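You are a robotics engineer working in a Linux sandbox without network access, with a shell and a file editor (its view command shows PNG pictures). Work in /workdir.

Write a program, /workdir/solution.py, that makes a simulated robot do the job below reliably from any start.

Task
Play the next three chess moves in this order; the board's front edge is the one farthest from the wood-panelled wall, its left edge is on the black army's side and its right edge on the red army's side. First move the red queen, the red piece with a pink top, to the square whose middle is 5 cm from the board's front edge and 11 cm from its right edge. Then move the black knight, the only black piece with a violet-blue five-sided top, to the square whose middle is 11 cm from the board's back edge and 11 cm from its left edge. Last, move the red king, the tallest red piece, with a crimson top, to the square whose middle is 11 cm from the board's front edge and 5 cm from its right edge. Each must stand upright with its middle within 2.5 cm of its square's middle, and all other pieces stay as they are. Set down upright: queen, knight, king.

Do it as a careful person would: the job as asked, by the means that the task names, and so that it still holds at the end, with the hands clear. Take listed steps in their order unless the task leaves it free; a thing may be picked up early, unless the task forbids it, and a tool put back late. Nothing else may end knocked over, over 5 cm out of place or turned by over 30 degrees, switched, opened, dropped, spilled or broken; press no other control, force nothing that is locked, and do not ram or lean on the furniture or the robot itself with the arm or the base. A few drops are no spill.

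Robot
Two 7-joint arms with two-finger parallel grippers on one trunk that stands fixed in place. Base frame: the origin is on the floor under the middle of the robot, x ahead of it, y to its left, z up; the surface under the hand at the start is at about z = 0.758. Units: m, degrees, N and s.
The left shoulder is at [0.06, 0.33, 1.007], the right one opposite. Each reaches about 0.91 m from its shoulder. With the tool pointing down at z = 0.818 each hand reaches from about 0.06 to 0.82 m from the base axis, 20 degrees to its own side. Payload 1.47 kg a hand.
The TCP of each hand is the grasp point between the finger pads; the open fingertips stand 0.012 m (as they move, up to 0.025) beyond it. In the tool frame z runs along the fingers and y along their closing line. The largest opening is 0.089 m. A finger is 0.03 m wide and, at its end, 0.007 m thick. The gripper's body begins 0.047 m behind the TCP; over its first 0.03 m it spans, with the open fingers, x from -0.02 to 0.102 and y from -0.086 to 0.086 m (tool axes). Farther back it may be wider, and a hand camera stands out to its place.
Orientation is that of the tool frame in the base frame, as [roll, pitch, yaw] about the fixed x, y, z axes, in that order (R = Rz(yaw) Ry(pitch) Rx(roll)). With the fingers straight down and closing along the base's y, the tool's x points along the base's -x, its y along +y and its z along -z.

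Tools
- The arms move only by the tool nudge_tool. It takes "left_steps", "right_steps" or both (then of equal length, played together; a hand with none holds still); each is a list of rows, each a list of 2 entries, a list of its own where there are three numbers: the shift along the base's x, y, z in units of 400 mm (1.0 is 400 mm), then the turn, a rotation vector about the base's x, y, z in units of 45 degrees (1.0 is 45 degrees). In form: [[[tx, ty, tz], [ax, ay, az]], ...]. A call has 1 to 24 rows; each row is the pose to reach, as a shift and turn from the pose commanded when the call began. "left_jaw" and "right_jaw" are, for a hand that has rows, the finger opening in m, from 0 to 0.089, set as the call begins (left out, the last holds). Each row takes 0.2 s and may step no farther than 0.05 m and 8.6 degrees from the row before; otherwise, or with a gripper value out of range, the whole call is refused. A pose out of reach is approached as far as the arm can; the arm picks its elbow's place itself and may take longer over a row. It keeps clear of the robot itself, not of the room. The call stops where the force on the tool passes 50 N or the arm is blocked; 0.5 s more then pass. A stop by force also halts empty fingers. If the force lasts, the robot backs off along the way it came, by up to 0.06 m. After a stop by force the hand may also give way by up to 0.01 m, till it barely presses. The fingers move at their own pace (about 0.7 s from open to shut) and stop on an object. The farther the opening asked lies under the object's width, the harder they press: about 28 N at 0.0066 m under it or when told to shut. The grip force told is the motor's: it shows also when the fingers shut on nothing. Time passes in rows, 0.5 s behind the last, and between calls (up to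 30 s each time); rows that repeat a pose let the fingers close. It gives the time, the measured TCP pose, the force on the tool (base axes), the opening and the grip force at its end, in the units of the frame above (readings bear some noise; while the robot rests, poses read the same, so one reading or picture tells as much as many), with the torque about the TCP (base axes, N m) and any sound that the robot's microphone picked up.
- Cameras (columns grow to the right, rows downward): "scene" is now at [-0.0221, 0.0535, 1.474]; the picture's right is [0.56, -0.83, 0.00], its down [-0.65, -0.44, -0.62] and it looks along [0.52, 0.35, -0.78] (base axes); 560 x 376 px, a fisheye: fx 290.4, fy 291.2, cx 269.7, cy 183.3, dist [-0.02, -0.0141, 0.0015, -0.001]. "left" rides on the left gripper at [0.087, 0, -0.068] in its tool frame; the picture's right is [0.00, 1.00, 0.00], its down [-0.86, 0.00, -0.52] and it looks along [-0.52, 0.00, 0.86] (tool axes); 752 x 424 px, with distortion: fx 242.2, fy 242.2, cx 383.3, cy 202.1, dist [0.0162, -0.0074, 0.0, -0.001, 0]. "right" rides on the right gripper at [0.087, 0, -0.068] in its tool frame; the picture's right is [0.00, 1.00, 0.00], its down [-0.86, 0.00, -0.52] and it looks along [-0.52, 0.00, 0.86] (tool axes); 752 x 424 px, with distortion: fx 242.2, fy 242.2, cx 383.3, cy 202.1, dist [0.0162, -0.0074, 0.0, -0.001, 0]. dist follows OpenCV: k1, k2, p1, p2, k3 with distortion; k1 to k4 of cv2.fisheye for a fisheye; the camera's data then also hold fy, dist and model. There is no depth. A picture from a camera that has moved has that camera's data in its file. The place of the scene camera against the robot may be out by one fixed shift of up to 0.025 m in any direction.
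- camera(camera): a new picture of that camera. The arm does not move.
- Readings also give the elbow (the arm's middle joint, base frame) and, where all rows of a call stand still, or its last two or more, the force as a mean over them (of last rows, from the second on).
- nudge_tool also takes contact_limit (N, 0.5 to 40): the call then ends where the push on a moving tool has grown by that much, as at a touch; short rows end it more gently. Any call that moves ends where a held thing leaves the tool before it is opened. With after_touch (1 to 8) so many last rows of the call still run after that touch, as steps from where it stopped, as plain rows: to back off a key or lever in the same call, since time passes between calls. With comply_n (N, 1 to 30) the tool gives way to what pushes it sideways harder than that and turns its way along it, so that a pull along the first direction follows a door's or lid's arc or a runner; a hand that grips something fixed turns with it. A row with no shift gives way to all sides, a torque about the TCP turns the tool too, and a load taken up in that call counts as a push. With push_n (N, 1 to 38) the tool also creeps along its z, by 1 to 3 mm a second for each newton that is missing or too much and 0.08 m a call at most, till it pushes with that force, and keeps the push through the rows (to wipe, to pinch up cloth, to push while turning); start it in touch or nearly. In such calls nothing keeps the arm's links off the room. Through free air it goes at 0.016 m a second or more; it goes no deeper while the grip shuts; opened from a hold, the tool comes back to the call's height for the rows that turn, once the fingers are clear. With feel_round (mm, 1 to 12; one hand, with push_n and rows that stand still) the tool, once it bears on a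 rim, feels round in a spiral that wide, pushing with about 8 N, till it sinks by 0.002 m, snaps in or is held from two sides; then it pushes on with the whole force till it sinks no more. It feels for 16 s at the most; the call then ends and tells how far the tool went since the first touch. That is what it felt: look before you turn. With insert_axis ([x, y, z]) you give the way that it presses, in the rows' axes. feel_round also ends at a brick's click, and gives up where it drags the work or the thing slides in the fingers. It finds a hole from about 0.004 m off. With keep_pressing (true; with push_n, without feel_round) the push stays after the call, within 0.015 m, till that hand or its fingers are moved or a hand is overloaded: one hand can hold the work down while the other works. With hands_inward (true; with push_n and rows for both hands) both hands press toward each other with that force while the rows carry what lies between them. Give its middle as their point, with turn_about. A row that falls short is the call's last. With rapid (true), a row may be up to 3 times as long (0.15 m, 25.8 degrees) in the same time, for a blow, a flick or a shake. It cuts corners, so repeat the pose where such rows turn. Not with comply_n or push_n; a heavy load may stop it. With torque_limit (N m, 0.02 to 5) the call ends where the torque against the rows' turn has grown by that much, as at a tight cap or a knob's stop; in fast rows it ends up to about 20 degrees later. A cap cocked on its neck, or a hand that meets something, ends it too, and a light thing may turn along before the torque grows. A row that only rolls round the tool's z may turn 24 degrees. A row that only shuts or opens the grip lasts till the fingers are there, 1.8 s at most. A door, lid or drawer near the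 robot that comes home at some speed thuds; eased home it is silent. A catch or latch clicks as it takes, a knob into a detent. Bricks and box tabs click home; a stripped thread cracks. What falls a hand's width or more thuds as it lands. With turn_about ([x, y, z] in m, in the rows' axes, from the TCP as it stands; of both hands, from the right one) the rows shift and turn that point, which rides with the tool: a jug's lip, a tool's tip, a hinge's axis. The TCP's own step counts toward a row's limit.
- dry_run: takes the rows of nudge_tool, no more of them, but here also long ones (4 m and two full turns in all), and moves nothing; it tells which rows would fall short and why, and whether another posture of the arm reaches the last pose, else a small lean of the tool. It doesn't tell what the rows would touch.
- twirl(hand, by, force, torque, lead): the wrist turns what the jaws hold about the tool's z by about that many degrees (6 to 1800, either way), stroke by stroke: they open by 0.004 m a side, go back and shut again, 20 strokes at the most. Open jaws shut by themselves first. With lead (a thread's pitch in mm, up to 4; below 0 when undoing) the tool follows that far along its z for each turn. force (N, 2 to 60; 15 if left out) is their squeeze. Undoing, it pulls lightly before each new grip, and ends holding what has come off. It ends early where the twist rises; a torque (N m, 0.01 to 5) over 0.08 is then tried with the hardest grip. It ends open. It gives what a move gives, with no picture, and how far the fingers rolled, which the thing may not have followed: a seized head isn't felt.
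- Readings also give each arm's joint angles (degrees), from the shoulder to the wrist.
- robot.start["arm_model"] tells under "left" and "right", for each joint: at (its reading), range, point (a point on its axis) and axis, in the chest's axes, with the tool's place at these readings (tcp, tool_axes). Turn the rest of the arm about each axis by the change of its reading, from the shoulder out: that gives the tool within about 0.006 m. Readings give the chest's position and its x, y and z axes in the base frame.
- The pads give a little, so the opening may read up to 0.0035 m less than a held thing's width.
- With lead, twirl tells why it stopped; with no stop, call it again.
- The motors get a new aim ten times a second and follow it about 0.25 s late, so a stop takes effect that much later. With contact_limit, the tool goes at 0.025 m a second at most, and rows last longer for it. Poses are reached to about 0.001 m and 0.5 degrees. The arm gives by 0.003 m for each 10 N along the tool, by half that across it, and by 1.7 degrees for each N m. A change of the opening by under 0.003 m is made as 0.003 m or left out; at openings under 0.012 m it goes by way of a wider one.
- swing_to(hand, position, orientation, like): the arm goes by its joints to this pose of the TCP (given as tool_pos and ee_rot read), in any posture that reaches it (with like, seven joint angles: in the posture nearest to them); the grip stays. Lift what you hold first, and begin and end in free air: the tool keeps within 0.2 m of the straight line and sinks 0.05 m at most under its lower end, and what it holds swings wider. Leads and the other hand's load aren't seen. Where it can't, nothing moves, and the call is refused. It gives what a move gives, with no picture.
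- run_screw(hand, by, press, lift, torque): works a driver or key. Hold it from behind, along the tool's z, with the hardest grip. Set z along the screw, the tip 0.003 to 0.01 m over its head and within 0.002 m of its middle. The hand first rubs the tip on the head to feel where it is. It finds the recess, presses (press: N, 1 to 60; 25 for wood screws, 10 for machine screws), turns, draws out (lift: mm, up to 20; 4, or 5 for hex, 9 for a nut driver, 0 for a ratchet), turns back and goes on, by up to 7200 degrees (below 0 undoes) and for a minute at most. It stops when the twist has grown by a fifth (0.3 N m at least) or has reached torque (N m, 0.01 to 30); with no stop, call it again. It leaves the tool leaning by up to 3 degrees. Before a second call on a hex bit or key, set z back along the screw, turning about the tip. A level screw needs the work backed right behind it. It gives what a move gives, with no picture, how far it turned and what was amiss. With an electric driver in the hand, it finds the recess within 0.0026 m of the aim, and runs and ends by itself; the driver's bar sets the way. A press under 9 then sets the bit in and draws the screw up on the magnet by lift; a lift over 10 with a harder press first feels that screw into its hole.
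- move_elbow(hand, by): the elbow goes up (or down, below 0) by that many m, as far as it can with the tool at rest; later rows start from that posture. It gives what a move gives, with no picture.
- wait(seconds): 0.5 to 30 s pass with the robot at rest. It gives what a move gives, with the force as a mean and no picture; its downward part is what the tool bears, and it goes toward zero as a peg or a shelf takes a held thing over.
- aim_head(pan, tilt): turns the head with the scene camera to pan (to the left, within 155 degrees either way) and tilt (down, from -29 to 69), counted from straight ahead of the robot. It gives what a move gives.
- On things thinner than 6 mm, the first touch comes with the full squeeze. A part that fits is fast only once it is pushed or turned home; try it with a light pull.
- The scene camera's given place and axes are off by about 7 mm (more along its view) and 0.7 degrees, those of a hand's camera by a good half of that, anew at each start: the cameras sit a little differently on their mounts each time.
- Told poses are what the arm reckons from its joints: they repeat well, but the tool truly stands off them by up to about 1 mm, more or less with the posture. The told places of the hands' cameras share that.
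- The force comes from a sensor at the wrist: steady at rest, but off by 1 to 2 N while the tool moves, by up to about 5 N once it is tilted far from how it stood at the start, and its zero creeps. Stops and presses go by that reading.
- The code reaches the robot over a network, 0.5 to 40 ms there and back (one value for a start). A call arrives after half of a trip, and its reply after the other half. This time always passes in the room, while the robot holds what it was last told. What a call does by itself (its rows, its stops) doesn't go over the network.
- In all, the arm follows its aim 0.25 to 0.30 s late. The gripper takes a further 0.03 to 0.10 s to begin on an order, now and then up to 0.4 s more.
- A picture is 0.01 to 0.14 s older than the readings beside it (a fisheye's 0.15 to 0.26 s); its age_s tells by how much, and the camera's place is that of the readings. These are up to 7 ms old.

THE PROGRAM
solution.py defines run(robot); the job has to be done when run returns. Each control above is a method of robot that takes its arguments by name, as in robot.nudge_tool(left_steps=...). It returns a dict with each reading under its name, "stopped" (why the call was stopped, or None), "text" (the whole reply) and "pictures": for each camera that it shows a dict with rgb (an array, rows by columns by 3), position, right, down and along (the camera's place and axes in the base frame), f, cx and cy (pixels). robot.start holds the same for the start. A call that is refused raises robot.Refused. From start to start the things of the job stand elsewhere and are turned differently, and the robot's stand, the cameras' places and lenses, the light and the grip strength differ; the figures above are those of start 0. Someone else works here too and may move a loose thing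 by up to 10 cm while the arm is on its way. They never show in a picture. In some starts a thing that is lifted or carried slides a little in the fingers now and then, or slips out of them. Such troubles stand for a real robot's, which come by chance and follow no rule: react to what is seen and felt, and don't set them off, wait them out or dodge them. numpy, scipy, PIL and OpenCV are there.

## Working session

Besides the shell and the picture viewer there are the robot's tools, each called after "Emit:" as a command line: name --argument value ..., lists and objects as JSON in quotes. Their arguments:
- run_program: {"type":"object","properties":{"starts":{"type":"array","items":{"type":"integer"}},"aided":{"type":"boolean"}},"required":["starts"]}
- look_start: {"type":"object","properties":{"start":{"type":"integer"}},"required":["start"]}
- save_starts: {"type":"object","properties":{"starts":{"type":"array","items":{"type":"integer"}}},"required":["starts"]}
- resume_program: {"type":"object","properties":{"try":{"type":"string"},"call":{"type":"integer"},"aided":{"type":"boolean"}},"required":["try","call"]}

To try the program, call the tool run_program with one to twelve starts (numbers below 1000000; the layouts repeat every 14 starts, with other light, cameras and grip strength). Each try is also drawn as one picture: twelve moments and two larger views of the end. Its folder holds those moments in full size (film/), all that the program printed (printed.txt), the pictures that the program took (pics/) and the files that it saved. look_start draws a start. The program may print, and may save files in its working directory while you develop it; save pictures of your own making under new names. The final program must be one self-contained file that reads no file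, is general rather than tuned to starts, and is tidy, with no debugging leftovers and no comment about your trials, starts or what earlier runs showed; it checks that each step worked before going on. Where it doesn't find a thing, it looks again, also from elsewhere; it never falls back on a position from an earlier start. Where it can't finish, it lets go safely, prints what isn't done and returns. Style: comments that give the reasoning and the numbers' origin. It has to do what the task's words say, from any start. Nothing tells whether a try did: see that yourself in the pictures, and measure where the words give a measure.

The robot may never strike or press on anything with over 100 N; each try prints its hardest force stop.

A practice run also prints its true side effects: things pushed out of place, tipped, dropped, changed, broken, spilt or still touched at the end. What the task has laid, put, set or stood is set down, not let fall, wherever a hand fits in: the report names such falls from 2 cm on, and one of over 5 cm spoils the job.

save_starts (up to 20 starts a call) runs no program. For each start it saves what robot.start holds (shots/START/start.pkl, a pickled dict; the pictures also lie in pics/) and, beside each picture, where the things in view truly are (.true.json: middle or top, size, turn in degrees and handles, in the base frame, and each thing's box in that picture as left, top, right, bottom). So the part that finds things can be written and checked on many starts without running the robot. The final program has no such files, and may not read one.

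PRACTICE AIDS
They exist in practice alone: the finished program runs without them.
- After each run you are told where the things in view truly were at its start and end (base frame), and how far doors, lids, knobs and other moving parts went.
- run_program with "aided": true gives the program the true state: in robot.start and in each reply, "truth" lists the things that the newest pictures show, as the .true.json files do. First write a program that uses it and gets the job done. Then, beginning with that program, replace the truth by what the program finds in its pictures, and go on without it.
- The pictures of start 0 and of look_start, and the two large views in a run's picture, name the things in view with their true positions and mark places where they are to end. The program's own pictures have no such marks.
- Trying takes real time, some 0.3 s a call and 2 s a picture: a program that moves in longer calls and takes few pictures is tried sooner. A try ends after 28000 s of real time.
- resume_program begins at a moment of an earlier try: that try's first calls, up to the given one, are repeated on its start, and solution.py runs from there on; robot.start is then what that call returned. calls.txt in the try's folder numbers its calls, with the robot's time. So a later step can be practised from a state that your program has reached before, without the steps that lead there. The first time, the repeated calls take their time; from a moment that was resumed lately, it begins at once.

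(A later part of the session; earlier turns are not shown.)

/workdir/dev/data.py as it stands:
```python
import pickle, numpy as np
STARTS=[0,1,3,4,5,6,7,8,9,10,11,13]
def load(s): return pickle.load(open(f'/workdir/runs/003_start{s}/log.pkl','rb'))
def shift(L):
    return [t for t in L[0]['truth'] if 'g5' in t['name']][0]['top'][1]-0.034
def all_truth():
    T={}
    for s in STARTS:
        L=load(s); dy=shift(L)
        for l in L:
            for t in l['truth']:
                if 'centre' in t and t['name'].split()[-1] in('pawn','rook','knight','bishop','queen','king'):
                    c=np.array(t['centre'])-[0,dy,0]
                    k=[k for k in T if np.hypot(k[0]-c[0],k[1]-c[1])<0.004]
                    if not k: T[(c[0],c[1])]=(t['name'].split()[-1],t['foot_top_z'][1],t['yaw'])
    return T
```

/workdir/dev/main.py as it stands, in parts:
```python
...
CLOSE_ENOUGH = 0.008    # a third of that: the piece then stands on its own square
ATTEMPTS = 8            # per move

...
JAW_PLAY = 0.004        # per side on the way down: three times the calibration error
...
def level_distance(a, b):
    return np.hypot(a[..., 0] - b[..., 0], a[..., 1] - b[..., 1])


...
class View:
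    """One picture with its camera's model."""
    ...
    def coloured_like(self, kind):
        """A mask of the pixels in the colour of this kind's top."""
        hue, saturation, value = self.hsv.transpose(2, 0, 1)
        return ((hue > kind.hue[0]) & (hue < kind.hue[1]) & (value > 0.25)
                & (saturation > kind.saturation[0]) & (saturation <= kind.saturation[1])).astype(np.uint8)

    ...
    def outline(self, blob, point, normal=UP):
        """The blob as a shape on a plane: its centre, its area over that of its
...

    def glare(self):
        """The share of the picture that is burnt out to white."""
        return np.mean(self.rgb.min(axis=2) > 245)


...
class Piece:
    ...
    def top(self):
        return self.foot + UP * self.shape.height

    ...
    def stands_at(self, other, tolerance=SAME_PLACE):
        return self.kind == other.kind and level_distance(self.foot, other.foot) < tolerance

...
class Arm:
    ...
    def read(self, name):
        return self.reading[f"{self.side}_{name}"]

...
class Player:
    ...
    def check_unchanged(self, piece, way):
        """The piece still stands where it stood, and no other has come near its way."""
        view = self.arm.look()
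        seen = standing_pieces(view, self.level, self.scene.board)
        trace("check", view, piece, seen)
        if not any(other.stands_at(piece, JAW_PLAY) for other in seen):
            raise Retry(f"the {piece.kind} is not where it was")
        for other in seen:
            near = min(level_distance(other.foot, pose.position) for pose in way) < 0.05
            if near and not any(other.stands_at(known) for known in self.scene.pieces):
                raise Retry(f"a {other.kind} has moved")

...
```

Emit:
run_program --starts '[0]'

```text
start 0: the program ran to its end; ended at 714 s after 425 calls; force stops 0; side effects: none; picture: runs/008_start0/film.png
truly, at the start (base frame, m): chess queen middle [0.714, -0.052, 0.801], turned -31.0 degrees; chess square g5 top [0.63, 0.034, 0.778], turned -90.0 degrees; chess knight middle [0.656, 0.097, 0.798], turned -78.0 degrees; chess square d4 top [0.712, 0.066, 0.778], turned -90.0 degrees; chess king middle [0.685, -0.051, 0.803], turned -48.0 degrees; chess square e7 top [0.686, -0.022, 0.778], turned -90.0 degrees; chess knight middle [0.632, -0.053, 0.798], turned -60.0 degrees; chess rook middle [0.604, -0.052, 0.795], turned -91.0 degrees; chess bishop middle [0.657, -0.05, 0.798], turned -4.0 degrees; chess pawn middle [0.628, -0.022, 0.793], turned -140.0 degrees; chess pawn middle [0.604, -0.021, 0.793], turned -98.0 degrees; chess pawn middle [0.656, -0.021, 0.793], turned -35.0 degrees; chess bishop middle [0.743, -0.052, 0.798], turned -32.0 degrees; chess knight middle [0.773, -0.05, 0.798], turned -32.0 degrees; chess pawn middle [0.741, -0.021, 0.793], turned -20.0 degrees; chess board middle [0.701, -0.013, 0.769], turned -90.0 degrees
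truly, at the end (base frame, m): chess queen middle [0.628, 0.034, 0.801], turned -31.0 degrees; chess square g5 top [0.63, 0.034, 0.778], turned -90.0 degrees; chess knight middle [0.656, 0.097, 0.798], turned -78.0 degrees; chess square d4 top [0.712, 0.066, 0.778], turned -90.0 degrees; chess king middle [0.685, -0.051, 0.803], turned -48.0 degrees; chess square e7 top [0.686, -0.022, 0.778], turned -90.0 degrees; usb plug middle [0.573, 0.278, 0.762], turned -124.0 degrees; chess rook middle [0.596, 0.148, 0.795], turned -90.0 degrees; usb lead middle [0.722, 0.357, 0.76]; chess pawn middle [0.601, 0.12, 0.793], turned -52.0 degrees; chess bishop middle [0.659, 0.147, 0.798], turned 2.0 degrees; chess king middle [0.686, 0.154, 0.803], turned -10.0 degrees; chess pawn middle [0.654, 0.122, 0.793], turned -60.0 degrees
truly, parts that move: clock start key slides from 0 (shut) to 2 (open) mm: -0 at the start, -0 to -0 on the way, -0 at the end; chess board half turns from 0 (shut) to 180 (open) degrees: 0 at the start, 0 to 0 on the way, 0 at the end
not where it was
survey left 31 0.7757 [0.3, 65.9, 29.2] t 455.3
plan knight [655.0, 97.0, 776.0] left head -90 lean 10 cost 1.2 room 5.1 tip [0.0, -8.0, -22.0] lift 15.0 14
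 check [[-1.1, -0.1, -0.0]] 19
 check [] 6
Looking again: the knight is not where it was
survey left 31 0.7761 [0.6, 66.0, 29.0] t 481.0
plan knight [655.0, 98.0, 776.0] left head -90 lean 10 cost 1.2 room 5.2 tip [0.0, -8.0, -22.0] lift 15.0 13
 check [[-0.4, -0.3, -0.0]] 19
 check [] 6
Looking again: the knight is not where it was
survey left 31 0.7762 [0.7, 66.0, 29.2] t 506.6
plan knight [655.0, 98.0, 776.0] left head -90 lean 10 cost 1.2 room 5.2 tip [0.0, -8.0, -22.0] lift 15.0 13
 check [[-0.2, -0.3, -0.0]] 19
 check [] 6
Looking again: the knight is not where it was
survey left 31 0.7761 [0.7, 66.2, 29.2] t 532.3
plan knight [655.0, 98.0, 776.0] left head -90 lean 10 cost 1.2 room 5.4 tip [0.0, -8.0, -22.0] lift 15.0 13
 check [[-0.3, -0.1, -0.0]] 19
 check [] 6
Looking again: the knight is not where it was
survey left 31 0.7763 [0.6, 65.9, 28.9] t 559.3
plan knight [655.0, 97.0, 776.0] left head -90 lean 10 cost 1.2 room 5.2 tip [0.0, -8.0, -22.0] lift 15.0 13
 check [[-0.2, 0.3, -0.0]] 19
 check [] 6
Looking again: the knight is not where it was
survey left 31 0.7763 [0.6, 66.2, 28.9] t 586.9
plan knight [655.0, 98.0, 776.0] left head -90 lean 10 cost 1.2 room 5.3 tip [0.0, -8.0, -22.0] lift 15.0 13
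 check [[-0.4, -0.3, 0.0]] 19
 check [] 6
Looking again: the knight is not where it was
survey left 31 0.7766 [0.7, 65.7, 28.6] t 614.4
plan knight [656.0, 98.0, 777.0] left head -90 lean 10 cost 1.3 room 4.9 tip [0.0, -8.0, -22.0] lift 15.0 13
 check [[-0.3, -1.3, 0.0]] 19
 check [] 7
Looking again: the knight is not where it was
survey left 31 0.7771 [0.8, 65.6, 28.2] t 642.0
plan knight [655.0, 97.0, 777.0] left head -90 lean 10 cost 1.3 room 4.9 tip [0.0, -8.0, -22.0] lift 15.0 13
 check [[-0.6, -0.2, 0.0]] 19
 check [] 6
Looking again: the knight is not where it was
survey left 31 0.7766 [0.5, 65.8, 29.0] t 669.7
plan knight [655.0, 97.0, 777.0] left head -90 lean 10 cost 1.3 room 5.0 tip [0.0, -8.0, -22.0] lift 15.0 13
 check [[-0.8, -0.4, -0.0]] 19
 check [] 6
Looking again: the knight is not where it was
survey left 31 0.7759 [0.7, 66.0, 29.0] t 697.0
plan knight [655.0, 98.0, 776.0] left head -90 lean 10 cost 1.2 room 5.1 tip [0.0, -8.0, -22.0] lift 15.0 13
 check [[-0.3, -0.2, 0.0]] 19
 check [] 6
Looking again: the knight is not where it was
Not done: too many attempts
```

```bash
cd /workdir; head -22 runs/008_start0/printed.txt; cat > dev/pics.py <<'E'
import sys,pickle,cv2,numpy as np
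sys.path.insert(0,'/workdir/dev')
def load(run): return pickle.load(open(f'/workdir/runs/{run}/log.pkl','rb'))
def pics(L): return [(i,list(d['pictures'].values())[0]) for i,(n,k,d) in enumerate(L) if n=='camera']
if __name__=='__main__':
    L=load(sys.argv[1]); P=pics(L); idx=[int(a) for a in sys.argv[2:]]
    ims=[]
    for i in idx:
        im=cv2.resize(np.asarray(P[i][1]['rgb'])[100:424,200:570],None,fx=1.3,fy=1.3,interpolation=cv2.INTER_CUBIC).copy()
        cv2.putText(im,f'{i} call {P[i][0]}',(5,20),0,0.6,(255,255,0),2); ims.append(im)
    while len(ims)%3: ims.append(ims[0]*0)
    cv2.imwrite('/tmp/show.png',np.vstack([np.hstack(ims[i:i+3]) for i in range(0,len(ims),3)])[:,:,::-1])
E
python3 - <<'E'
import sys; sys.path.insert(0,'/workdir/dev')
from pics import *
L=load('008_start0'); print([(j,round(float(p['position'][2]),2)) for j,(i,p) in enumerate(pics(L))][:34])
E
```

```text
survey left 31 0.7764 [120.6, 65.6, 28.4] t 30.8
plan queen [715.0, -51.0, 776.0] right head 8 lean 10 cost 0.5 room 4.8 tip [2.0, 0.0, -19.0] lift 19.0 26
plan queen [715.0, -52.0, 777.0] right head 8 lean 10 cost 0.4 room 5.0 tip [2.0, 0.0, -19.0] lift 19.0 27
 check [[0.7, -1.0, -0.0]] 26
 check [[1.4, -1.0, 0.0]] 15
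 held 0.0208 [([1.5, 0.8], (0.94), (0.89))]
 held 0.0208 [([1.0, 0.7], (0.93), (0.9))]
 held 0.0208 [([1.1, 0.2], (0.93), (0.86)), ([-7.3, 11.0], (0.01), (0.78))]
 down [0.4, 0.4, 0.7] True [-0.1, 0.1, 1.3]
 held 0.0208 [([1.2, 0.2], (0.93), (0.86))]
survey right 31 0.7771 [0.5, 66.0, 29.3] t 89.4
plan knight [655.0, 97.0, 777.0] left head -90 lean 10 cost 1.2 room 5.3 tip [0.0, -8.0, -22.0] lift 15.0 14
plan knight [655.0, 97.0, 776.0] left head -90 lean 10 cost 1.3 room 5.0 tip [0.0, -8.0, -22.0] lift 15.0 13
 check [[-0.2, 0.4, -0.0]] 19
 check [] 6
Looking again: the knight is not where it was
survey left 31 0.7758 [0.9, 66.1, 29.0] t 136.0
plan knight [655.0, 98.0, 776.0] left head -90 lean 10 cost 1.2 room 5.3 tip [0.0, -8.0, -22.0] lift 15.0 13
 check [[0.1, 0.1, 0.0]] 19
 check [] 6
Looking again: the knight is not where it was
survey left 31 0.7759 [0.5, 65.8, 28.8] t 162.0
[(0, 1.49), (1, 1.07), (2, 1.06), (3, 1.01), (4, 1.06), (5, 1.02), (6, 1.07), (7, 1.05), (8, 1.01), (9, 1.05), (10, 1.02), (11, 0.95), (12, 0.91), (13, 0.91), (14, 0.93), (15, 0.93), (16, 0.91), (17, 1.07), (18, 1.06), (19, 1.01), (20, 1.06), (21, 1.02), (22, 1.07), (23, 1.05), (24, 1.01), (25, 1.05), (26, 1.02), (27, 0.95), (28, 0.9), (29, 1.07), (30, 1.05), (31, 1.01), (32, 1.05), (33, 1.02)]
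```

```bash
cd /workdir; python3 dev/pics.py 008_start0 11 12 13 15 27 28; python3 - <<'E'
import sys; sys.path.insert(0,'/workdir/dev')
from pics import *
import main as m
L=load('008_start0'); P=pics(L)
v=m.View(P[28][1])
for b in v.blobs:
    if b.kind=='knight': print(len(b.pixels),v.outline(b,m.UP*(0.776+0.0405)))
E
```

```text
165 Outline(centre=array([0.65837198, 0.09566401, 0.8165    ]), size=np.float64(0.13732281374553493), roundness=np.float64(0.60860882363155), corner=np.float64(-7.614733670571573))
105 Outline(centre=array([0.78225555, 0.15695414, 0.8165    ]), size=np.float64(0.1537606845136821), roundness=np.float64(0.346832061272434), corner=np.float64(24.248127196340008))
```

View /tmp/show.png

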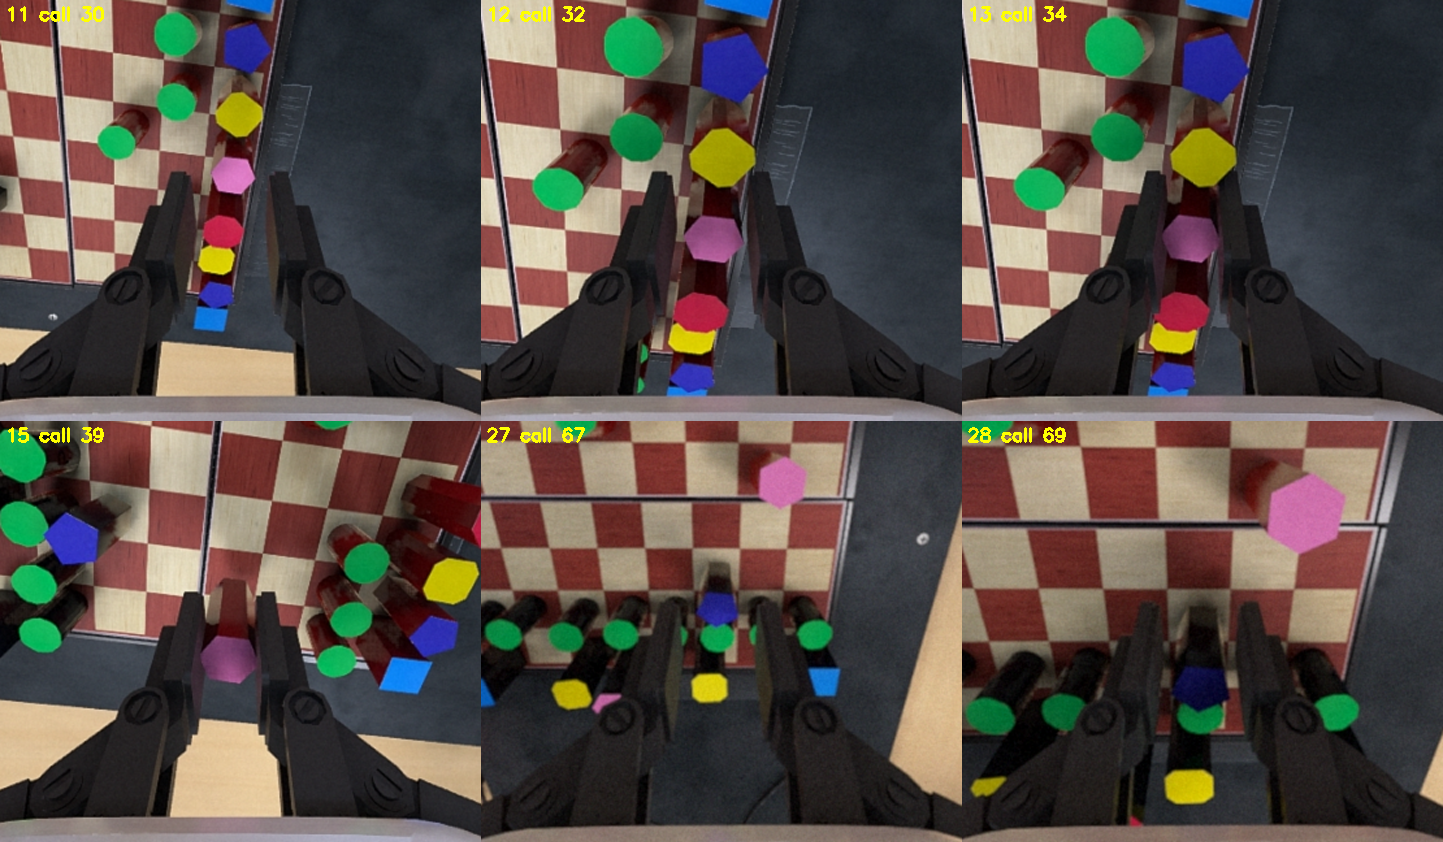

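```bash
cd /workdir; python3 - <<'E'
import sys; sys.path.insert(0,'/workdir/dev')
from pics import *
import main as m
L=load('008_start0'); P=pics(L)
v=m.View(P[28][1])
np.set_printoptions(linewidth=200,precision=2,suppress=True)
for y in range(278,330,4): print(y,v.rgb[y,384],v.hsv[y,384])
for x in range(352,416,4): print(x,v.rgb[305,x],v.hsv[305,x])
E
```

```text
278 [14 13 13] [14.15  0.16  0.05]
282 [12 13 14] [247.35   0.05   0.06]
286 [11 11 12] [250.78   0.17   0.05]
290 [15 15 54] [240.2    0.74   0.2 ]
294 [13 14 67] [240.14   0.79   0.27]
298 [ 7  7 57] [240.17   0.84   0.23]
302 [15 15 62] [240.88   0.79   0.23]
306 [ 9 11 53] [237.98   0.84   0.21]
310 [ 7  6 45] [242.59   0.85   0.18]
314 [ 8 10 47] [237.95   0.84   0.18]
318 [ 4  3 45] [240.57   0.89   0.18]
322 [ 6 49 50] [179.12   0.86   0.2 ]
326 [  4 117  54] [146.53   0.96   0.46]
352 [41 32 29] [15.46  0.28  0.17]
356 [46 31 28] [13.79  0.38  0.18]
360 [43 34 30] [9.75 0.28 0.17]
364 [11 10 49] [242.39   0.79   0.19]
368 [10  8 58] [241.86   0.84   0.23]
372 [15 15 70] [240.5    0.78   0.26]
376 [16 13 64] [242.01   0.81   0.24]
380 [ 8  7 56] [241.14   0.85   0.22]
384 [10 10 52] [238.83   0.82   0.21]
388 [11  8 47] [243.44   0.86   0.18]
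392 [ 6  3 43] [243.57   0.89   0.17]
396 [ 5  8 41] [238.25   0.86   0.17]
400 [ 9  8 44] [241.72   0.84   0.17]
404 [64 49 53] [336.98   0.26   0.25]
408 [106  76  62] [18.29  0.41  0.42]
412 [81 58 51] [13.32  0.38  0.3 ]
```

```bash
cd /workdir; python3 - <<'E'
s=open('dev/main.py').read()
s=s.replace('''        """A mask of the pixels in the colour of this kind's top."""
        hue, saturation, value = self.hsv.transpose(2, 0, 1)
        return ((hue > kind.hue[0]) & (hue < kind.hue[1]) & (value > 0.25)
''','''        """A mask of the pixels in the colour of this kind's top.  A top in the
        gripper's shadow keeps a chroma of 0.14; the grain on black has 0.03."""
        hue, saturation, value = self.hsv.transpose(2, 0, 1)
        return ((hue > kind.hue[0]) & (hue < kind.hue[1]) & (saturation * value > 0.07)
''')
s=s.replace('''    def glare(self):''','''    def top_near(self, kind, point, within):
        """The outline of the top of this kind that shows near the point, or None.
        Between the fingers it may be partly shaded or hidden, so half of it will do."""
        outlines = [self.outline(blob, point) for blob in self.blobs if blob.kind == kind]
        return max((o for o in outlines if 0.5 < o.size < 1.5 and level_distance(o.centre, point) < within),
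                   key=lambda outline: outline.size, default=None)

    def glare(self):''')
s=s.replace('''        if not any(other.stands_at(piece, JAW_PLAY) for other in seen):
''','''        if view.top_near(piece.kind, piece.top, JAW_PLAY) is None:
''')
s=s.replace("ATTEMPTS = 8 ","ATTEMPTS = 3 ")
open('dev/main.py','w').write(s)
E
python3 dev/t1.py | grep scene ; cat dev/main.py dev/tail.py > solution.py
```

```text
0 0.0 scene [-0.008 -0.005] 31 [0.86, 0.54, 0.19] [] 31 [0.71, 0.17, 0.45] [] 
1 -0.1 scene [0.026 0.   ] 31 [0.86, 0.5, 0.13] [] 31 [0.7, 0.17, 0.43] [] 
3 0.0 scene [0.    0.016] 31 [0.83, 0.53, 0.15] [] 31 [0.72, 0.15, 0.48] [] 
4 -0.1 scene [ 0.022 -0.008] 31 [0.89, 0.56, 0.15] [] 31 [0.74, 0.19, 0.45] [] 
5 -0.05 scene [ 0.016 -0.002] 31 [0.98, 0.64, 0.14] [] 31 [0.72, 0.13, 0.44] [] 
6 0.0 scene [0.012 0.031] 31 [0.82, 0.5, 0.2] [] 31 [0.74, 0.21, 0.48] [] 
7 -0.1 scene [-0.007  0.001] 31 [0.85, 0.48, 0.15] [] 31 [0.71, 0.18, 0.44] [] 
8 -0.05 scene [-0.003  0.015] 31 [0.8, 0.46, 0.12] [] 31 [0.7, 0.17, 0.45] [] 
9 0.0 scene [-0.014  0.022] 31 [0.87, 0.54, 0.17] [] 31 [0.73, 0.2, 0.49] [] 
10 -0.1 scene [-0.009  0.016] 31 [0.84, 0.49, 0.16] [] 31 [0.72, 0.17, 0.45] [] 
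11 -0.05 scene [0.017 0.01 ] 31 [0.86, 0.53, 0.15] [] 31 [0.73, 0.17, 0.45] [] 
13 -0.05 scene [0.011 0.009] 31 [0.78, 0.51, 0.16] [] 31 [0.73, 0.16, 0.45] [] 
```

Emit:
run_program --starts '[1,2,3,4]'

```text
start 1: the program ran to its end; ended at 149 s after 94 calls; force stops 0; side effects: none; picture: runs/009_start1/film.png
truly, at the start (base frame, m): chess queen middle [0.714, -0.152, 0.801], turned -31.0 degrees; chess square g5 top [0.63, -0.066, 0.778], turned -90.0 degrees; chess knight middle [0.656, -0.003, 0.798], turned -78.0 degrees; chess square d4 top [0.712, -0.034, 0.778], turned -90.0 degrees; chess king middle [0.685, -0.151, 0.803], turned -48.0 degrees; chess square e7 top [0.686, -0.122, 0.778], turned -90.0 degrees; chess rook middle [0.604, -0.152, 0.795], turned -91.0 degrees; chess knight middle [0.632, -0.153, 0.798], turned -60.0 degrees; chess bishop middle [0.657, -0.15, 0.798], turned -4.0 degrees; chess pawn middle [0.604, -0.121, 0.793], turned -98.0 degrees; chess pawn middle [0.628, -0.122, 0.793], turned -140.0 degrees; chess rook middle [0.596, 0.048, 0.795], turned -90.0 degrees; chess pawn middle [0.656, -0.121, 0.793], turned -35.0 degrees; usb plug middle [0.573, 0.178, 0.762], turned -124.0 degrees; chess pawn middle [0.601, 0.02, 0.793], turned -52.0 degrees; chess bishop middle [0.743, -0.152, 0.798], turned -32.0 degrees
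truly, at the end (base frame, m): chess queen middle [0.629, -0.066, 0.801], turned -32.0 degrees; chess square g5 top [0.63, -0.066, 0.778], turned -90.0 degrees; chess knight middle [0.714, -0.034, 0.798], turned -78.0 degrees; chess square d4 top [0.712, -0.034, 0.778], turned -90.0 degrees; chess king middle [0.685, -0.123, 0.803], turned -48.0 degrees; chess square e7 top [0.686, -0.122, 0.778], turned -90.0 degrees; usb plug middle [0.573, 0.178, 0.762], turned -124.0 degrees; chess rook middle [0.604, -0.152, 0.795], turned -91.0 degrees; chess knight middle [0.632, -0.153, 0.798], turned -60.0 degrees; chess pawn middle [0.604, -0.121, 0.793], turned -98.0 degrees; chess bishop middle [0.657, -0.15, 0.798], turned -4.0 degrees; chess pawn middle [0.628, -0.122, 0.793], turned -140.0 degrees; usb lead middle [0.722, 0.257, 0.76]; chess pawn middle [0.656, -0.121, 0.793], turned -35.0 degrees
truly, parts that move: chess board half turns from 0 (shut) to 180 (open) degrees: 0 at the start, 0 to 0 on the way, 0 at the end
survey right 31 0.7772 [120.7, 65.3, 28.5] t 29.2
plan queen [715.0, -152.0, 777.0] right head 8 lean 0 cost -0.1 room 6.1 tip [0.0, 0.0, -22.0] lift 25.0 28
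 check [[0.6, -1.0, -0.0]] 21
 check [[1.6, -1.0, 0.0]] 14
 held 0.0209 [([1.3, 1.3], (0.88), (0.9)), ([-7.2, -9.6], (0.01), (0.63)), ([-13.5, -9.5], (0.01), (0.61))]
 held 0.0209 [([1.5, 1.3], (0.86), (0.89)), ([-6.0, 11.8], (0.01), (0.47))]
 held 0.0209 [([1.8, 0.7], (0.84), (0.93))]
 down [0.3, 0.5, 0.1] True [0.1, -0.1, 0.3]
 held 0.0209 [([1.6, 1.0], (0.88), (0.85)), ([-6.0, 11.8], (0.01), (0.63))]
survey right 31 0.7774 [0.7, 65.9, 29.1] t 71.7
plan knight [655.0, -3.0, 777.0] right head 87 lean 15 cost 2.4 room 4.9 tip [0.0, -0.0, -10.0] lift 15.0 13
 check [[-0.6, 0.4, 0.0]] 22
 check [] 15
 held 0.0204 [([3.7, 2.8], (0.5), (0.56))]
 held 0.0204 [([3.9, 2.7], (0.48), (0.55))]
 held 0.0204 [([3.8, 2.7], (0.5), (0.56))]
 down [0.4, -0.0, 0.4] True [0.0, -0.3, 0.4]
 held 0.0204 [([3.9, 2.4], (0.5), (0.56))]
survey right 31 0.7773 [0.8, 0.6, 28.7] t 109.4
plan king [685.0, -152.0, 777.0] right head 5 lean 0 cost -0.4 room 6.2 tip [2.0, 0.0, -22.0] lift 15.0 9
 check [[0.6, -0.7, -0.0]] 19
 check [[0.5, -0.4, 0.0]] 15
 held 0.0197 [([1.3, 1.3], (0.77), (0.89))]
 held 0.0197 [([0.6, 1.4], (0.84), (0.81))]
 held 0.0197 [([1.1, 1.3], (0.78), (0.82))]
 down [-0.5, 0.1, 0.8] True [0.2, -0.5, 0.2]
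 held 0.0197 [([0.9, 1.3], (0.82), (0.81))]
survey right 31 0.7777 [1.1, 0.5, 0.3] t 144.1

start 2: the program ran to its end; ended at 174 s after 105 calls; force stops 0; side effects: none; picture: runs/009_start2/film.png
truly, at the start (base frame, m): chess queen middle [0.714, -0.102, 0.801], turned -31.0 degrees; chess square g5 top [0.63, -0.016, 0.778], turned -90.0 degrees; chess knight middle [0.656, 0.047, 0.798], turned -78.0 degrees; chess square d4 top [0.712, 0.016, 0.778], turned -90.0 degrees; chess king middle [0.685, -0.101, 0.803], turned -48.0 degrees; chess square e7 top [0.686, -0.072, 0.778], turned -90.0 degrees; chess rook middle [0.596, 0.098, 0.795], turned -90.0 degrees; chess pawn middle [0.601, 0.07, 0.793], turned -52.0 degrees; chess pawn middle [0.627, 0.07, 0.793], turned 60.0 degrees; usb plug middle [0.573, 0.228, 0.762], turned -124.0 degrees; chess bishop middle [0.659, 0.097, 0.798], turned 2.0 degrees; chess pawn middle [0.654, 0.072, 0.793], turned -60.0 degrees; chess king middle [0.686, 0.104, 0.803], turned -10.0 degrees; chess rook middle [0.604, -0.102, 0.795], turned -91.0 degrees; chess pawn middle [0.681, 0.071, 0.793], turned 0.0 degrees; chess knight middle [0.632, -0.103, 0.798], turned -60.0 degrees
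truly, at the end (base frame, m): chess queen middle [0.629, -0.015, 0.801], turned -31.0 degrees; chess square g5 top [0.63, -0.016, 0.778], turned -90.0 degrees; chess knight middle [0.714, 0.015, 0.798], turned -78.0 degrees; chess square d4 top [0.712, 0.016, 0.778], turned -90.0 degrees; chess king middle [0.684, -0.072, 0.803], turned -48.0 degrees; chess square e7 top [0.686, -0.072, 0.778], turned -90.0 degrees; usb plug middle [0.573, 0.228, 0.762], turned -124.0 degrees; usb lead middle [0.722, 0.307, 0.76]; chess rook middle [0.596, 0.098, 0.795], turned -90.0 degrees; chess rook middle [0.604, -0.102, 0.795], turned -91.0 degrees; chess knight middle [0.632, -0.103, 0.798], turned -60.0 degrees; chess pawn middle [0.601, 0.07, 0.793], turned -52.0 degrees; chess pawn middle [0.604, -0.071, 0.793], turned -98.0 degrees; chess bishop middle [0.657, -0.1, 0.798], turned -4.0 degrees; chess bishop middle [0.659, 0.097, 0.798], turned 2.0 degrees; chess pawn middle [0.627, 0.07, 0.793], turned 60.0 degrees
truly, parts that move: chess board half turns from 0 (shut) to 180 (open) degrees: 0 at the start, 0 to 0 on the way, 0 at the end
survey left 31 0.7768 [120.4, 66.0, 28.4] t 29.1
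plan queen [713.0, -102.0, 777.0] right head 4 lean 5 cost 0.2 room 6.1 tip [0.0, 0.0, -22.0] lift 25.0 27
plan queen [713.0, -102.0, 778.0] right head 8 lean 5 cost 0.1 room 4.9 tip [2.0, 0.0, -22.0] lift 25.0 27
 check [[0.3, 0.0, -0.0]] 22
 check [[0.2, -0.1, 0.0]] 12
 held 0.0207 [([-0.2, 0.4], (0.94), (0.89)), ([-9.2, -11.9], (0.01), (0.72))]
 held 0.0207 [([-0.4, 0.1], (0.91), (0.93))]
 held 0.0207 [([-0.2, -0.0], (0.96), (0.89))]
 down [0.4, 0.2, -0.2] True [0.2, 0.3, 0.4]
 held 0.0207 [([-0.4, 0.1], (0.96), (0.89))]
survey right 31 0.777 [0.9, 66.0, 29.4] t 95.2
plan knight [654.0, 47.0, 777.0] right head 70 lean 20 cost 2.6 room 4.8 tip [0.0, 0.0, -10.0] lift 15.0 13
 check [[-0.1, 0.0, 0.0]] 25
 check [] 16
 held 0.02 [([2.6, 1.5], (0.56), (0.6))]
 held 0.02 [([2.8, 1.8], (0.56), (0.6))]
 held 0.02 [([2.5, 0.2], (0.61), (0.63))]
 down [0.2, -0.2, -0.5] True [0.2, 0.5, 0.2]
 held 0.02 [([2.4, 0.0], (0.62), (0.64))]
survey right 31 0.7777 [1.1, 1.5, 28.8] t 133.5
plan king [684.0, -100.0, 778.0] right head 5 lean 0 cost -0.4 room 5.6 tip [2.0, 0.0, -22.0] lift 15.0 9
 check [[1.2, -0.8, 0.0]] 17
 check [[2.0, -0.8, 0.0]] 12
 held 0.0196 [([1.7, 0.8], (0.75), (0.89))]
 held 0.0196 [([1.0, 0.3], (0.84), (0.87))]
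 held 0.0196 [([1.7, 0.8], (0.75), (0.84))]
 down [-0.2, 0.4, 0.3] True [-0.1, 0.1, 0.4]
 held 0.0196 [([1.0, 0.5], (0.8), (0.8))]
survey right 31 0.7779 [1.1, 1.0, 1.1] t 169.4

start 3: the program ran to its end; ended at 212 s after 127 calls; force stops 0; side effects: none; picture: runs/009_start3/film.png
truly, at the start (base frame, m): chess queen middle [0.714, -0.052, 0.801], turned -31.0 degrees; chess square g5 top [0.63, 0.034, 0.778], turned -90.0 degrees; chess knight middle [0.656, 0.097, 0.798], turned -78.0 degrees; chess square d4 top [0.712, 0.066, 0.778], turned -90.0 degrees; chess king middle [0.685, -0.051, 0.803], turned -48.0 degrees; chess square e7 top [0.686, -0.022, 0.778], turned -90.0 degrees; chess rook middle [0.596, 0.148, 0.795], turned -90.0 degrees; chess pawn middle [0.601, 0.12, 0.793], turned -52.0 degrees; chess pawn middle [0.627, 0.12, 0.793], turned 60.0 degrees; chess bishop middle [0.659, 0.147, 0.798], turned 2.0 degrees; chess pawn middle [0.654, 0.122, 0.793], turned -60.0 degrees; usb plug middle [0.573, 0.278, 0.762], turned -124.0 degrees; chess king middle [0.686, 0.154, 0.803], turned -10.0 degrees; chess pawn middle [0.681, 0.121, 0.793], turned 0.0 degrees; chess pawn middle [0.604, -0.021, 0.793], turned -98.0 degrees; chess queen middle [0.712, 0.155, 0.801], turned -60.0 degrees
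truly, at the end (base frame, m): chess queen middle [0.629, 0.033, 0.801], turned -31.0 degrees; chess square g5 top [0.63, 0.034, 0.778], turned -90.0 degrees; chess knight middle [0.713, 0.067, 0.798], turned -78.0 degrees; chess square d4 top [0.712, 0.066, 0.778], turned -90.0 degrees; chess king middle [0.685, -0.023, 0.803], turned -47.0 degrees; chess square e7 top [0.686, -0.022, 0.778], turned -90.0 degrees; usb plug middle [0.573, 0.278, 0.762], turned -124.0 degrees; chess rook middle [0.596, 0.148, 0.795], turned -90.0 degrees; usb lead middle [0.722, 0.357, 0.76]; chess pawn middle [0.601, 0.12, 0.793], turned -52.0 degrees; chess bishop middle [0.659, 0.147, 0.798], turned 2.0 degrees; chess pawn middle [0.627, 0.12, 0.793], turned 60.0 degrees; chess king middle [0.686, 0.154, 0.803], turned -10.0 degrees; chess pawn middle [0.654, 0.122, 0.793], turned -60.0 degrees; chess queen middle [0.712, 0.155, 0.801], turned -60.0 degrees; chess pawn middle [0.681, 0.121, 0.793], turned 0.0 degrees
truly, parts that move: chess board half turns from 0 (shut) to 180 (open) degrees: 0 at the start, 0 to 0 on the way, 0 at the end
survey left 31 0.7769 [120.7, 66.0, 28.6] t 30.4
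plan queen [713.0, -52.0, 777.0] right head 8 lean 10 cost 0.4 room 4.8 tip [2.0, 0.0, -19.0] lift 19.0 27
plan queen [713.0, -53.0, 777.0] right head 8 lean 5 cost 0.1 room 5.1 tip [2.0, 0.0, -22.0] lift 25.0 27
 check [[-0.3, -0.3, 0.0]] 21
 check [[-0.8, -0.5, 0.0]] 15
 held 0.0208 [([-0.7, 1.1], (0.96), (0.91))]
 held 0.0208 [([-0.3, 1.3], (0.93), (0.92))]
 held 0.0208 [([-0.6, 1.3], (0.96), (0.86))]
 down [0.1, 0.1, 0.1] True [0.1, -0.4, 0.7]
 held 0.0208 [([-0.6, 1.2], (0.98), (0.89))]
survey right 31 0.7762 [1.7, 65.6, 29.0] t 93.2
plan knight [654.0, 96.0, 776.0] left head -90 lean 10 cost 1.2 room 5.3 tip [0.0, -8.0, -22.0] lift 15.0 13
plan knight [654.0, 97.0, 777.0] left head -90 lean 10 cost 1.2 room 5.4 tip [0.0, -8.0, -22.0] lift 15.0 13
 check [[-0.3, 0.1, 0.0]] 14
 check [[0.4, -0.5, 0.0]] 7
 held 0.0205 [([0.8, -0.5], (0.81), (0.92))]
 held 0.0205 [([0.2, -0.8], (0.83), (0.77))]
 held 0.0205 [([0.2, 0.1], (0.91), (0.84))]
 down [0.4, 0.2, 0.1] True [0.3, -0.3, 0.8]
 held 0.0205 [([-0.1, 0.0], (0.9), (0.83))]
survey left 31 0.7764 [1.3, 0.6, 29.5] t 153.8
plan king [684.0, -52.0, 776.0] right head 5 lean 5 cost -0.3 room 5.3 tip [2.0, 0.0, -22.0] lift 15.0 8
plan king [684.0, -51.0, 776.0] right head 5 lean 5 cost -0.3 room 5.0 tip [2.0, 0.0, -22.0] lift 15.0 9
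 check [[0.5, -0.2, 0.0]] 20
 check [[0.9, -0.0, 0.0]] 15
 held 0.0195 [([1.4, 0.4], (0.82), (0.91))]
 held 0.0195 [([0.5, 0.7], (0.92), (0.84))]
 held 0.0195 [([1.1, 0.9], (0.86), (0.88))]
 down [0.2, 0.5, 0.7] True [0.1, -0.2, 0.3]
 held 0.0195 [([1.0, 0.7], (0.86), (0.9))]
survey right 31 0.7761 [1.2, 0.4, 0.2] t 207.4

start 4: the program ran to its end; ended at 153 s after 94 calls; force stops 0; side effects: none; picture: runs/009_start4/film.png
truly, at the start (base frame, m): chess queen middle [0.714, -0.152, 0.801], turned -31.0 degrees; chess square g5 top [0.63, -0.066, 0.778], turned -90.0 degrees; chess knight middle [0.656, -0.003, 0.798], turned -78.0 degrees; chess square d4 top [0.712, -0.034, 0.778], turned -90.0 degrees; chess king middle [0.685, -0.151, 0.803], turned -48.0 degrees; chess square e7 top [0.686, -0.122, 0.778], turned -90.0 degrees; chess rook middle [0.596, 0.048, 0.795], turned -90.0 degrees; chess pawn middle [0.601, 0.02, 0.793], turned -52.0 degrees; usb plug middle [0.573, 0.178, 0.762], turned -124.0 degrees; chess pawn middle [0.627, 0.02, 0.793], turned 60.0 degrees; chess bishop middle [0.659, 0.047, 0.798], turned 2.0 degrees; chess pawn middle [0.654, 0.022, 0.793], turned -60.0 degrees; chess king middle [0.686, 0.054, 0.803], turned -10.0 degrees; chess pawn middle [0.681, 0.021, 0.793], turned 0.0 degrees; chess rook middle [0.604, -0.152, 0.795], turned -91.0 degrees; chess queen middle [0.712, 0.055, 0.801], turned -60.0 degrees
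truly, at the end (base frame, m): chess queen middle [0.63, -0.065, 0.801], turned -31.0 degrees; chess square g5 top [0.63, -0.066, 0.778], turned -90.0 degrees; chess knight middle [0.713, -0.033, 0.798], turned -78.0 degrees; chess square d4 top [0.712, -0.034, 0.778], turned -90.0 degrees; chess king middle [0.686, -0.121, 0.803], turned -47.0 degrees; chess square e7 top [0.686, -0.122, 0.778], turned -90.0 degrees; usb plug middle [0.573, 0.178, 0.762], turned -124.0 degrees; chess rook middle [0.604, -0.152, 0.795], turned -91.0 degrees; chess knight middle [0.632, -0.153, 0.798], turned -60.0 degrees; chess pawn middle [0.604, -0.121, 0.793], turned -98.0 degrees; chess bishop middle [0.657, -0.15, 0.798], turned -4.0 degrees; chess pawn middle [0.628, -0.122, 0.793], turned -140.0 degrees; usb lead middle [0.722, 0.257, 0.76]; chess pawn middle [0.656, -0.121, 0.793], turned -35.0 degrees
truly, parts that move: chess board half turns from 0 (shut) to 180 (open) degrees: 0 at the start, 0 to 0 on the way, 0 at the end
survey right 31 0.7772 [121.3, 66.0, 29.4] t 30.3
plan queen [713.0, -152.0, 777.0] right head 8 lean 0 cost -0.1 room 6.1 tip [0.0, 0.0, -22.0] lift 25.0 27
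 check [[0.9, 0.4, 0.0]] 21
 check [[0.4, 0.7, 0.0]] 14
 held 0.0208 [([0.4, -0.9], (0.97), (0.9)), ([-7.3, -11.6], (0.02), (0.41))]
 held 0.0208 [([0.7, -0.7], (0.94), (0.92))]
 held 0.0208 [([1.1, -0.7], (0.86), (0.94))]
 down [-0.0, 0.1, 0.1] True [-0.1, -0.1, 0.4]
 held 0.0208 [([0.5, -0.9], (0.95), (0.87))]
survey right 31 0.7775 [2.0, 65.8, 29.2] t 74.1
plan knight [654.0, -2.0, 778.0] right head 87 lean 15 cost 2.4 room 4.9 tip [0.0, -0.0, -10.0] lift 15.0 13
 check [[-0.6, 0.5, 0.0]] 22
 check [] 14
 held 0.0205 [([2.9, 2.2], (0.52), (0.57))]
 held 0.0205 [([3.3, 2.3], (0.49), (0.54))]
 held 0.0205 [([3.7, 1.6], (0.49), (0.55))]
 down [-0.2, 0.1, 0.2] True [0.2, -0.3, 0.7]
 held 0.0205 [([3.6, 2.3], (0.51), (0.57))]
survey right 31 0.7774 [1.7, 1.0, 29.5] t 113.1
plan king [684.0, -151.0, 777.0] right head 5 lean 0 cost -0.4 room 6.4 tip [2.0, 0.0, -22.0] lift 15.0 10
 check [[1.4, 0.1, -0.0]] 19
 check [[0.9, -0.1, -0.0]] 15
 held 0.0195 [([1.5, -0.0], (0.82), (0.93))]
 held 0.0195 [([1.1, 0.1], (0.89), (0.88))]
 held 0.0195 [([1.1, 0.3], (0.8), (0.89))]
 down [0.7, 0.0, 0.5] True [0.0, -0.4, 0.4]
 held 0.0195 [([0.9, 0.0], (0.88), (0.85))]
survey right 31 0.7774 [2.4, 0.9, 1.7] t 148.9
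```

```bash
cd /workdir; python3 dev/pics.py 009_start1 17 18 19 21 28 31
```

```text
(no output)
```

View /tmp/show.png

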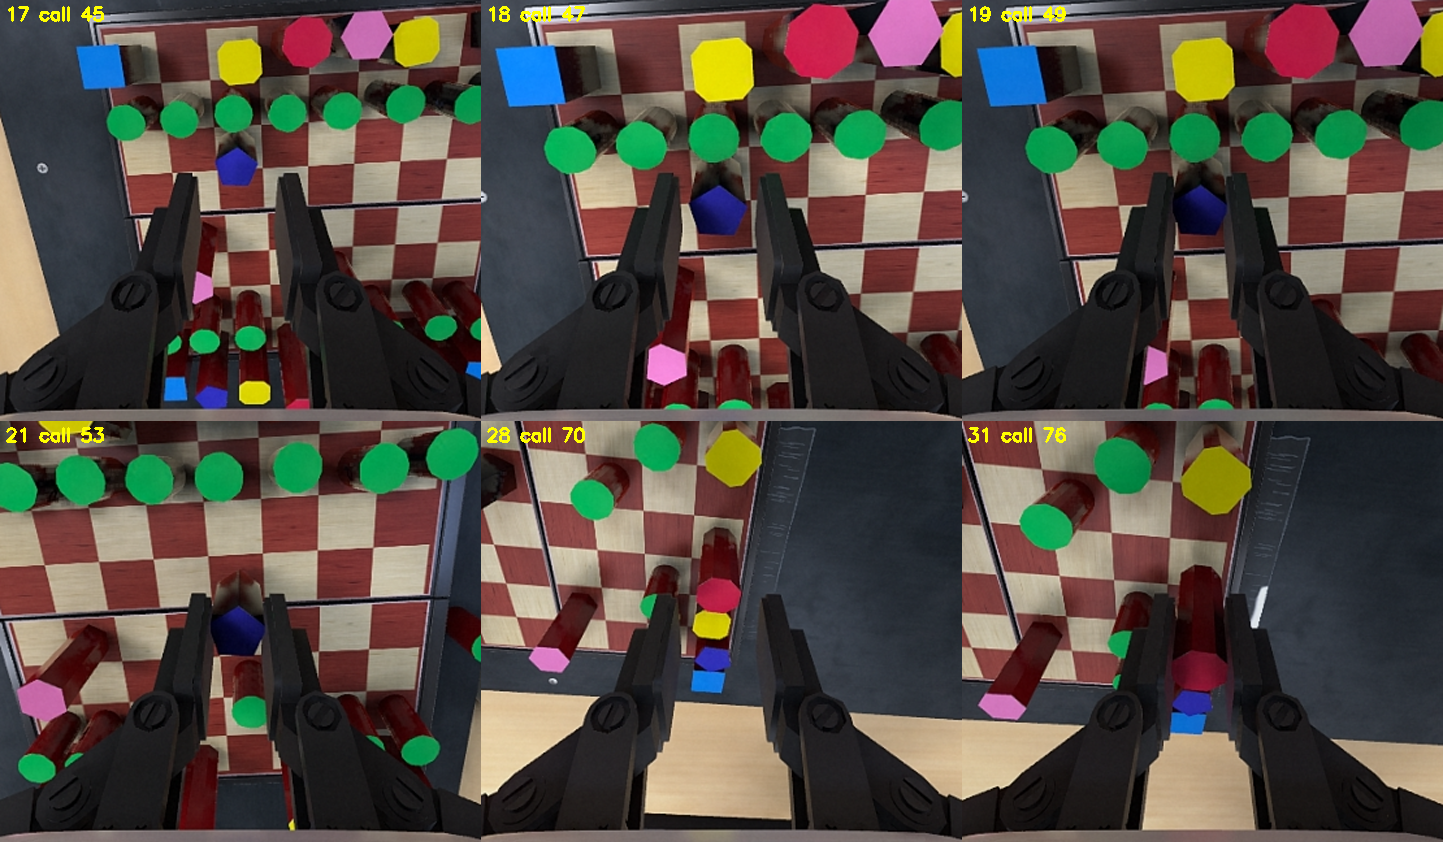

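View /workdir/runs/009_start1/film.png

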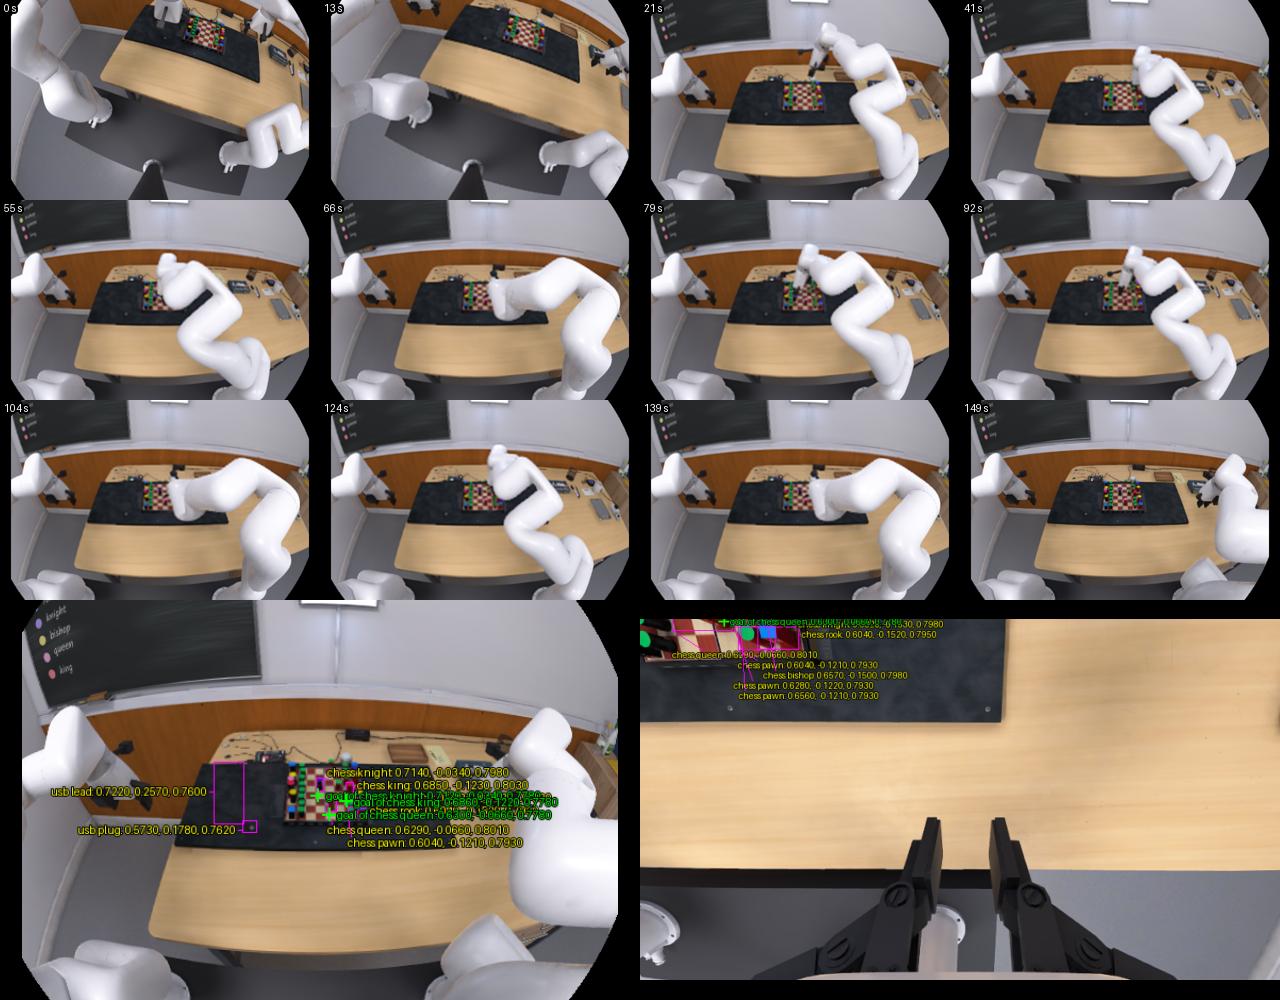

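```bash
cd /workdir; python3 - <<'E'
import sys; sys.path.insert(0,'/workdir/dev')
from pics import *
import main as m, data
np.set_printoptions(linewidth=200,precision=2,suppress=True)
L=load('009_start1'); P=pics(L)
v=m.View(P[31][1])
for y in range(250,320,5): print(y,v.rgb[y,384],v.hsv[y,384])
# hue of king tops over all recorded cameras
for s in data.STARTS:
    LL=data.load(s); out=[]
    for i in (5,11):
        v=m.View(LL[i]['pic'])
        for kind in ('king','queen'):
            b=max([b for b in v.blobs if b.kind==kind],key=lambda b:len(b.pixels),default=None)
            out.append(None if b is None else np.median(v.hsv[b.pixels[:,1],b.pixels[:,0]],axis=0))
    print(s,*out)
E
```

```text
250 [51  5  8] [357.03   0.9    0.2 ]
255 [52  7  8] [358.25   0.88   0.2 ]
260 [51  2  4] [357.91   0.94   0.2 ]
265 [53  3  6] [356.75   0.95   0.2 ]
270 [51  2  6] [354.68   0.95   0.2 ]
275 [53  4  8] [354.29   0.94   0.21]
280 [111  23  43] [346.79   0.8    0.43]
285 [112  19  41] [346.29   0.83   0.44]
290 [122  22  45] [346.33   0.82   0.48]
295 [127  22  47] [346.04   0.83   0.5 ]
300 [134  22  49] [345.71   0.84   0.52]
305 [142  22  52] [344.81   0.84   0.55]
310 [ 46  45 148] [242.1    0.69   0.56]
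315 [ 41  41 160] [240.04   0.74   0.62]
0 [347.1    0.84   0.69] [322.75   0.47   0.72] [345.59   0.82   0.79] [316.8    0.45   0.87]
1 [345.36   0.83   0.83] [315.14   0.45   0.86] [344.93   0.83   0.69] [314.29   0.45   0.75]
3 [345.31   0.82   0.88] [315.58   0.45   0.91] [345.5    0.82   0.78] [317.34   0.46   0.87]
4 [346.38   0.83   0.92] [319.4    0.46   0.97] [346.62   0.83   0.75] [321.23   0.47   0.83]
5 [332.3    0.68   1.  ] [300.98   0.2    0.96] [345.     0.82   0.78] [314.31   0.45   0.87]
6 [346.15   0.82   0.85] [317.97   0.44   0.9 ] [346.55   0.83   0.85] [321.16   0.46   0.93]
7 [345.82   0.83   0.89] [317.55   0.46   0.94] [346.69   0.83   0.73] [321.62   0.47   0.81]
8 [344.98   0.82   0.87] [313.51   0.45   0.89] [345.95   0.83   0.83] [319.11   0.46   0.92]
9 [346.77   0.83   0.83] [320.93   0.46   0.87] [348.02   0.84   0.86] [327.06   0.49   0.95]
10 [346.92   0.83   0.81] [321.91   0.47   0.85] [347.4    0.82   0.87] [323.18   0.46   0.96]
11 [346.78   0.83   0.93] [321.64   0.46   0.96] [346.68   0.83   0.76] [321.02   0.47   0.84]
13 [346.01   0.83   0.82] [318.64   0.46   0.85] [345.31   0.82   0.8 ] [315.48   0.45   0.89]
```

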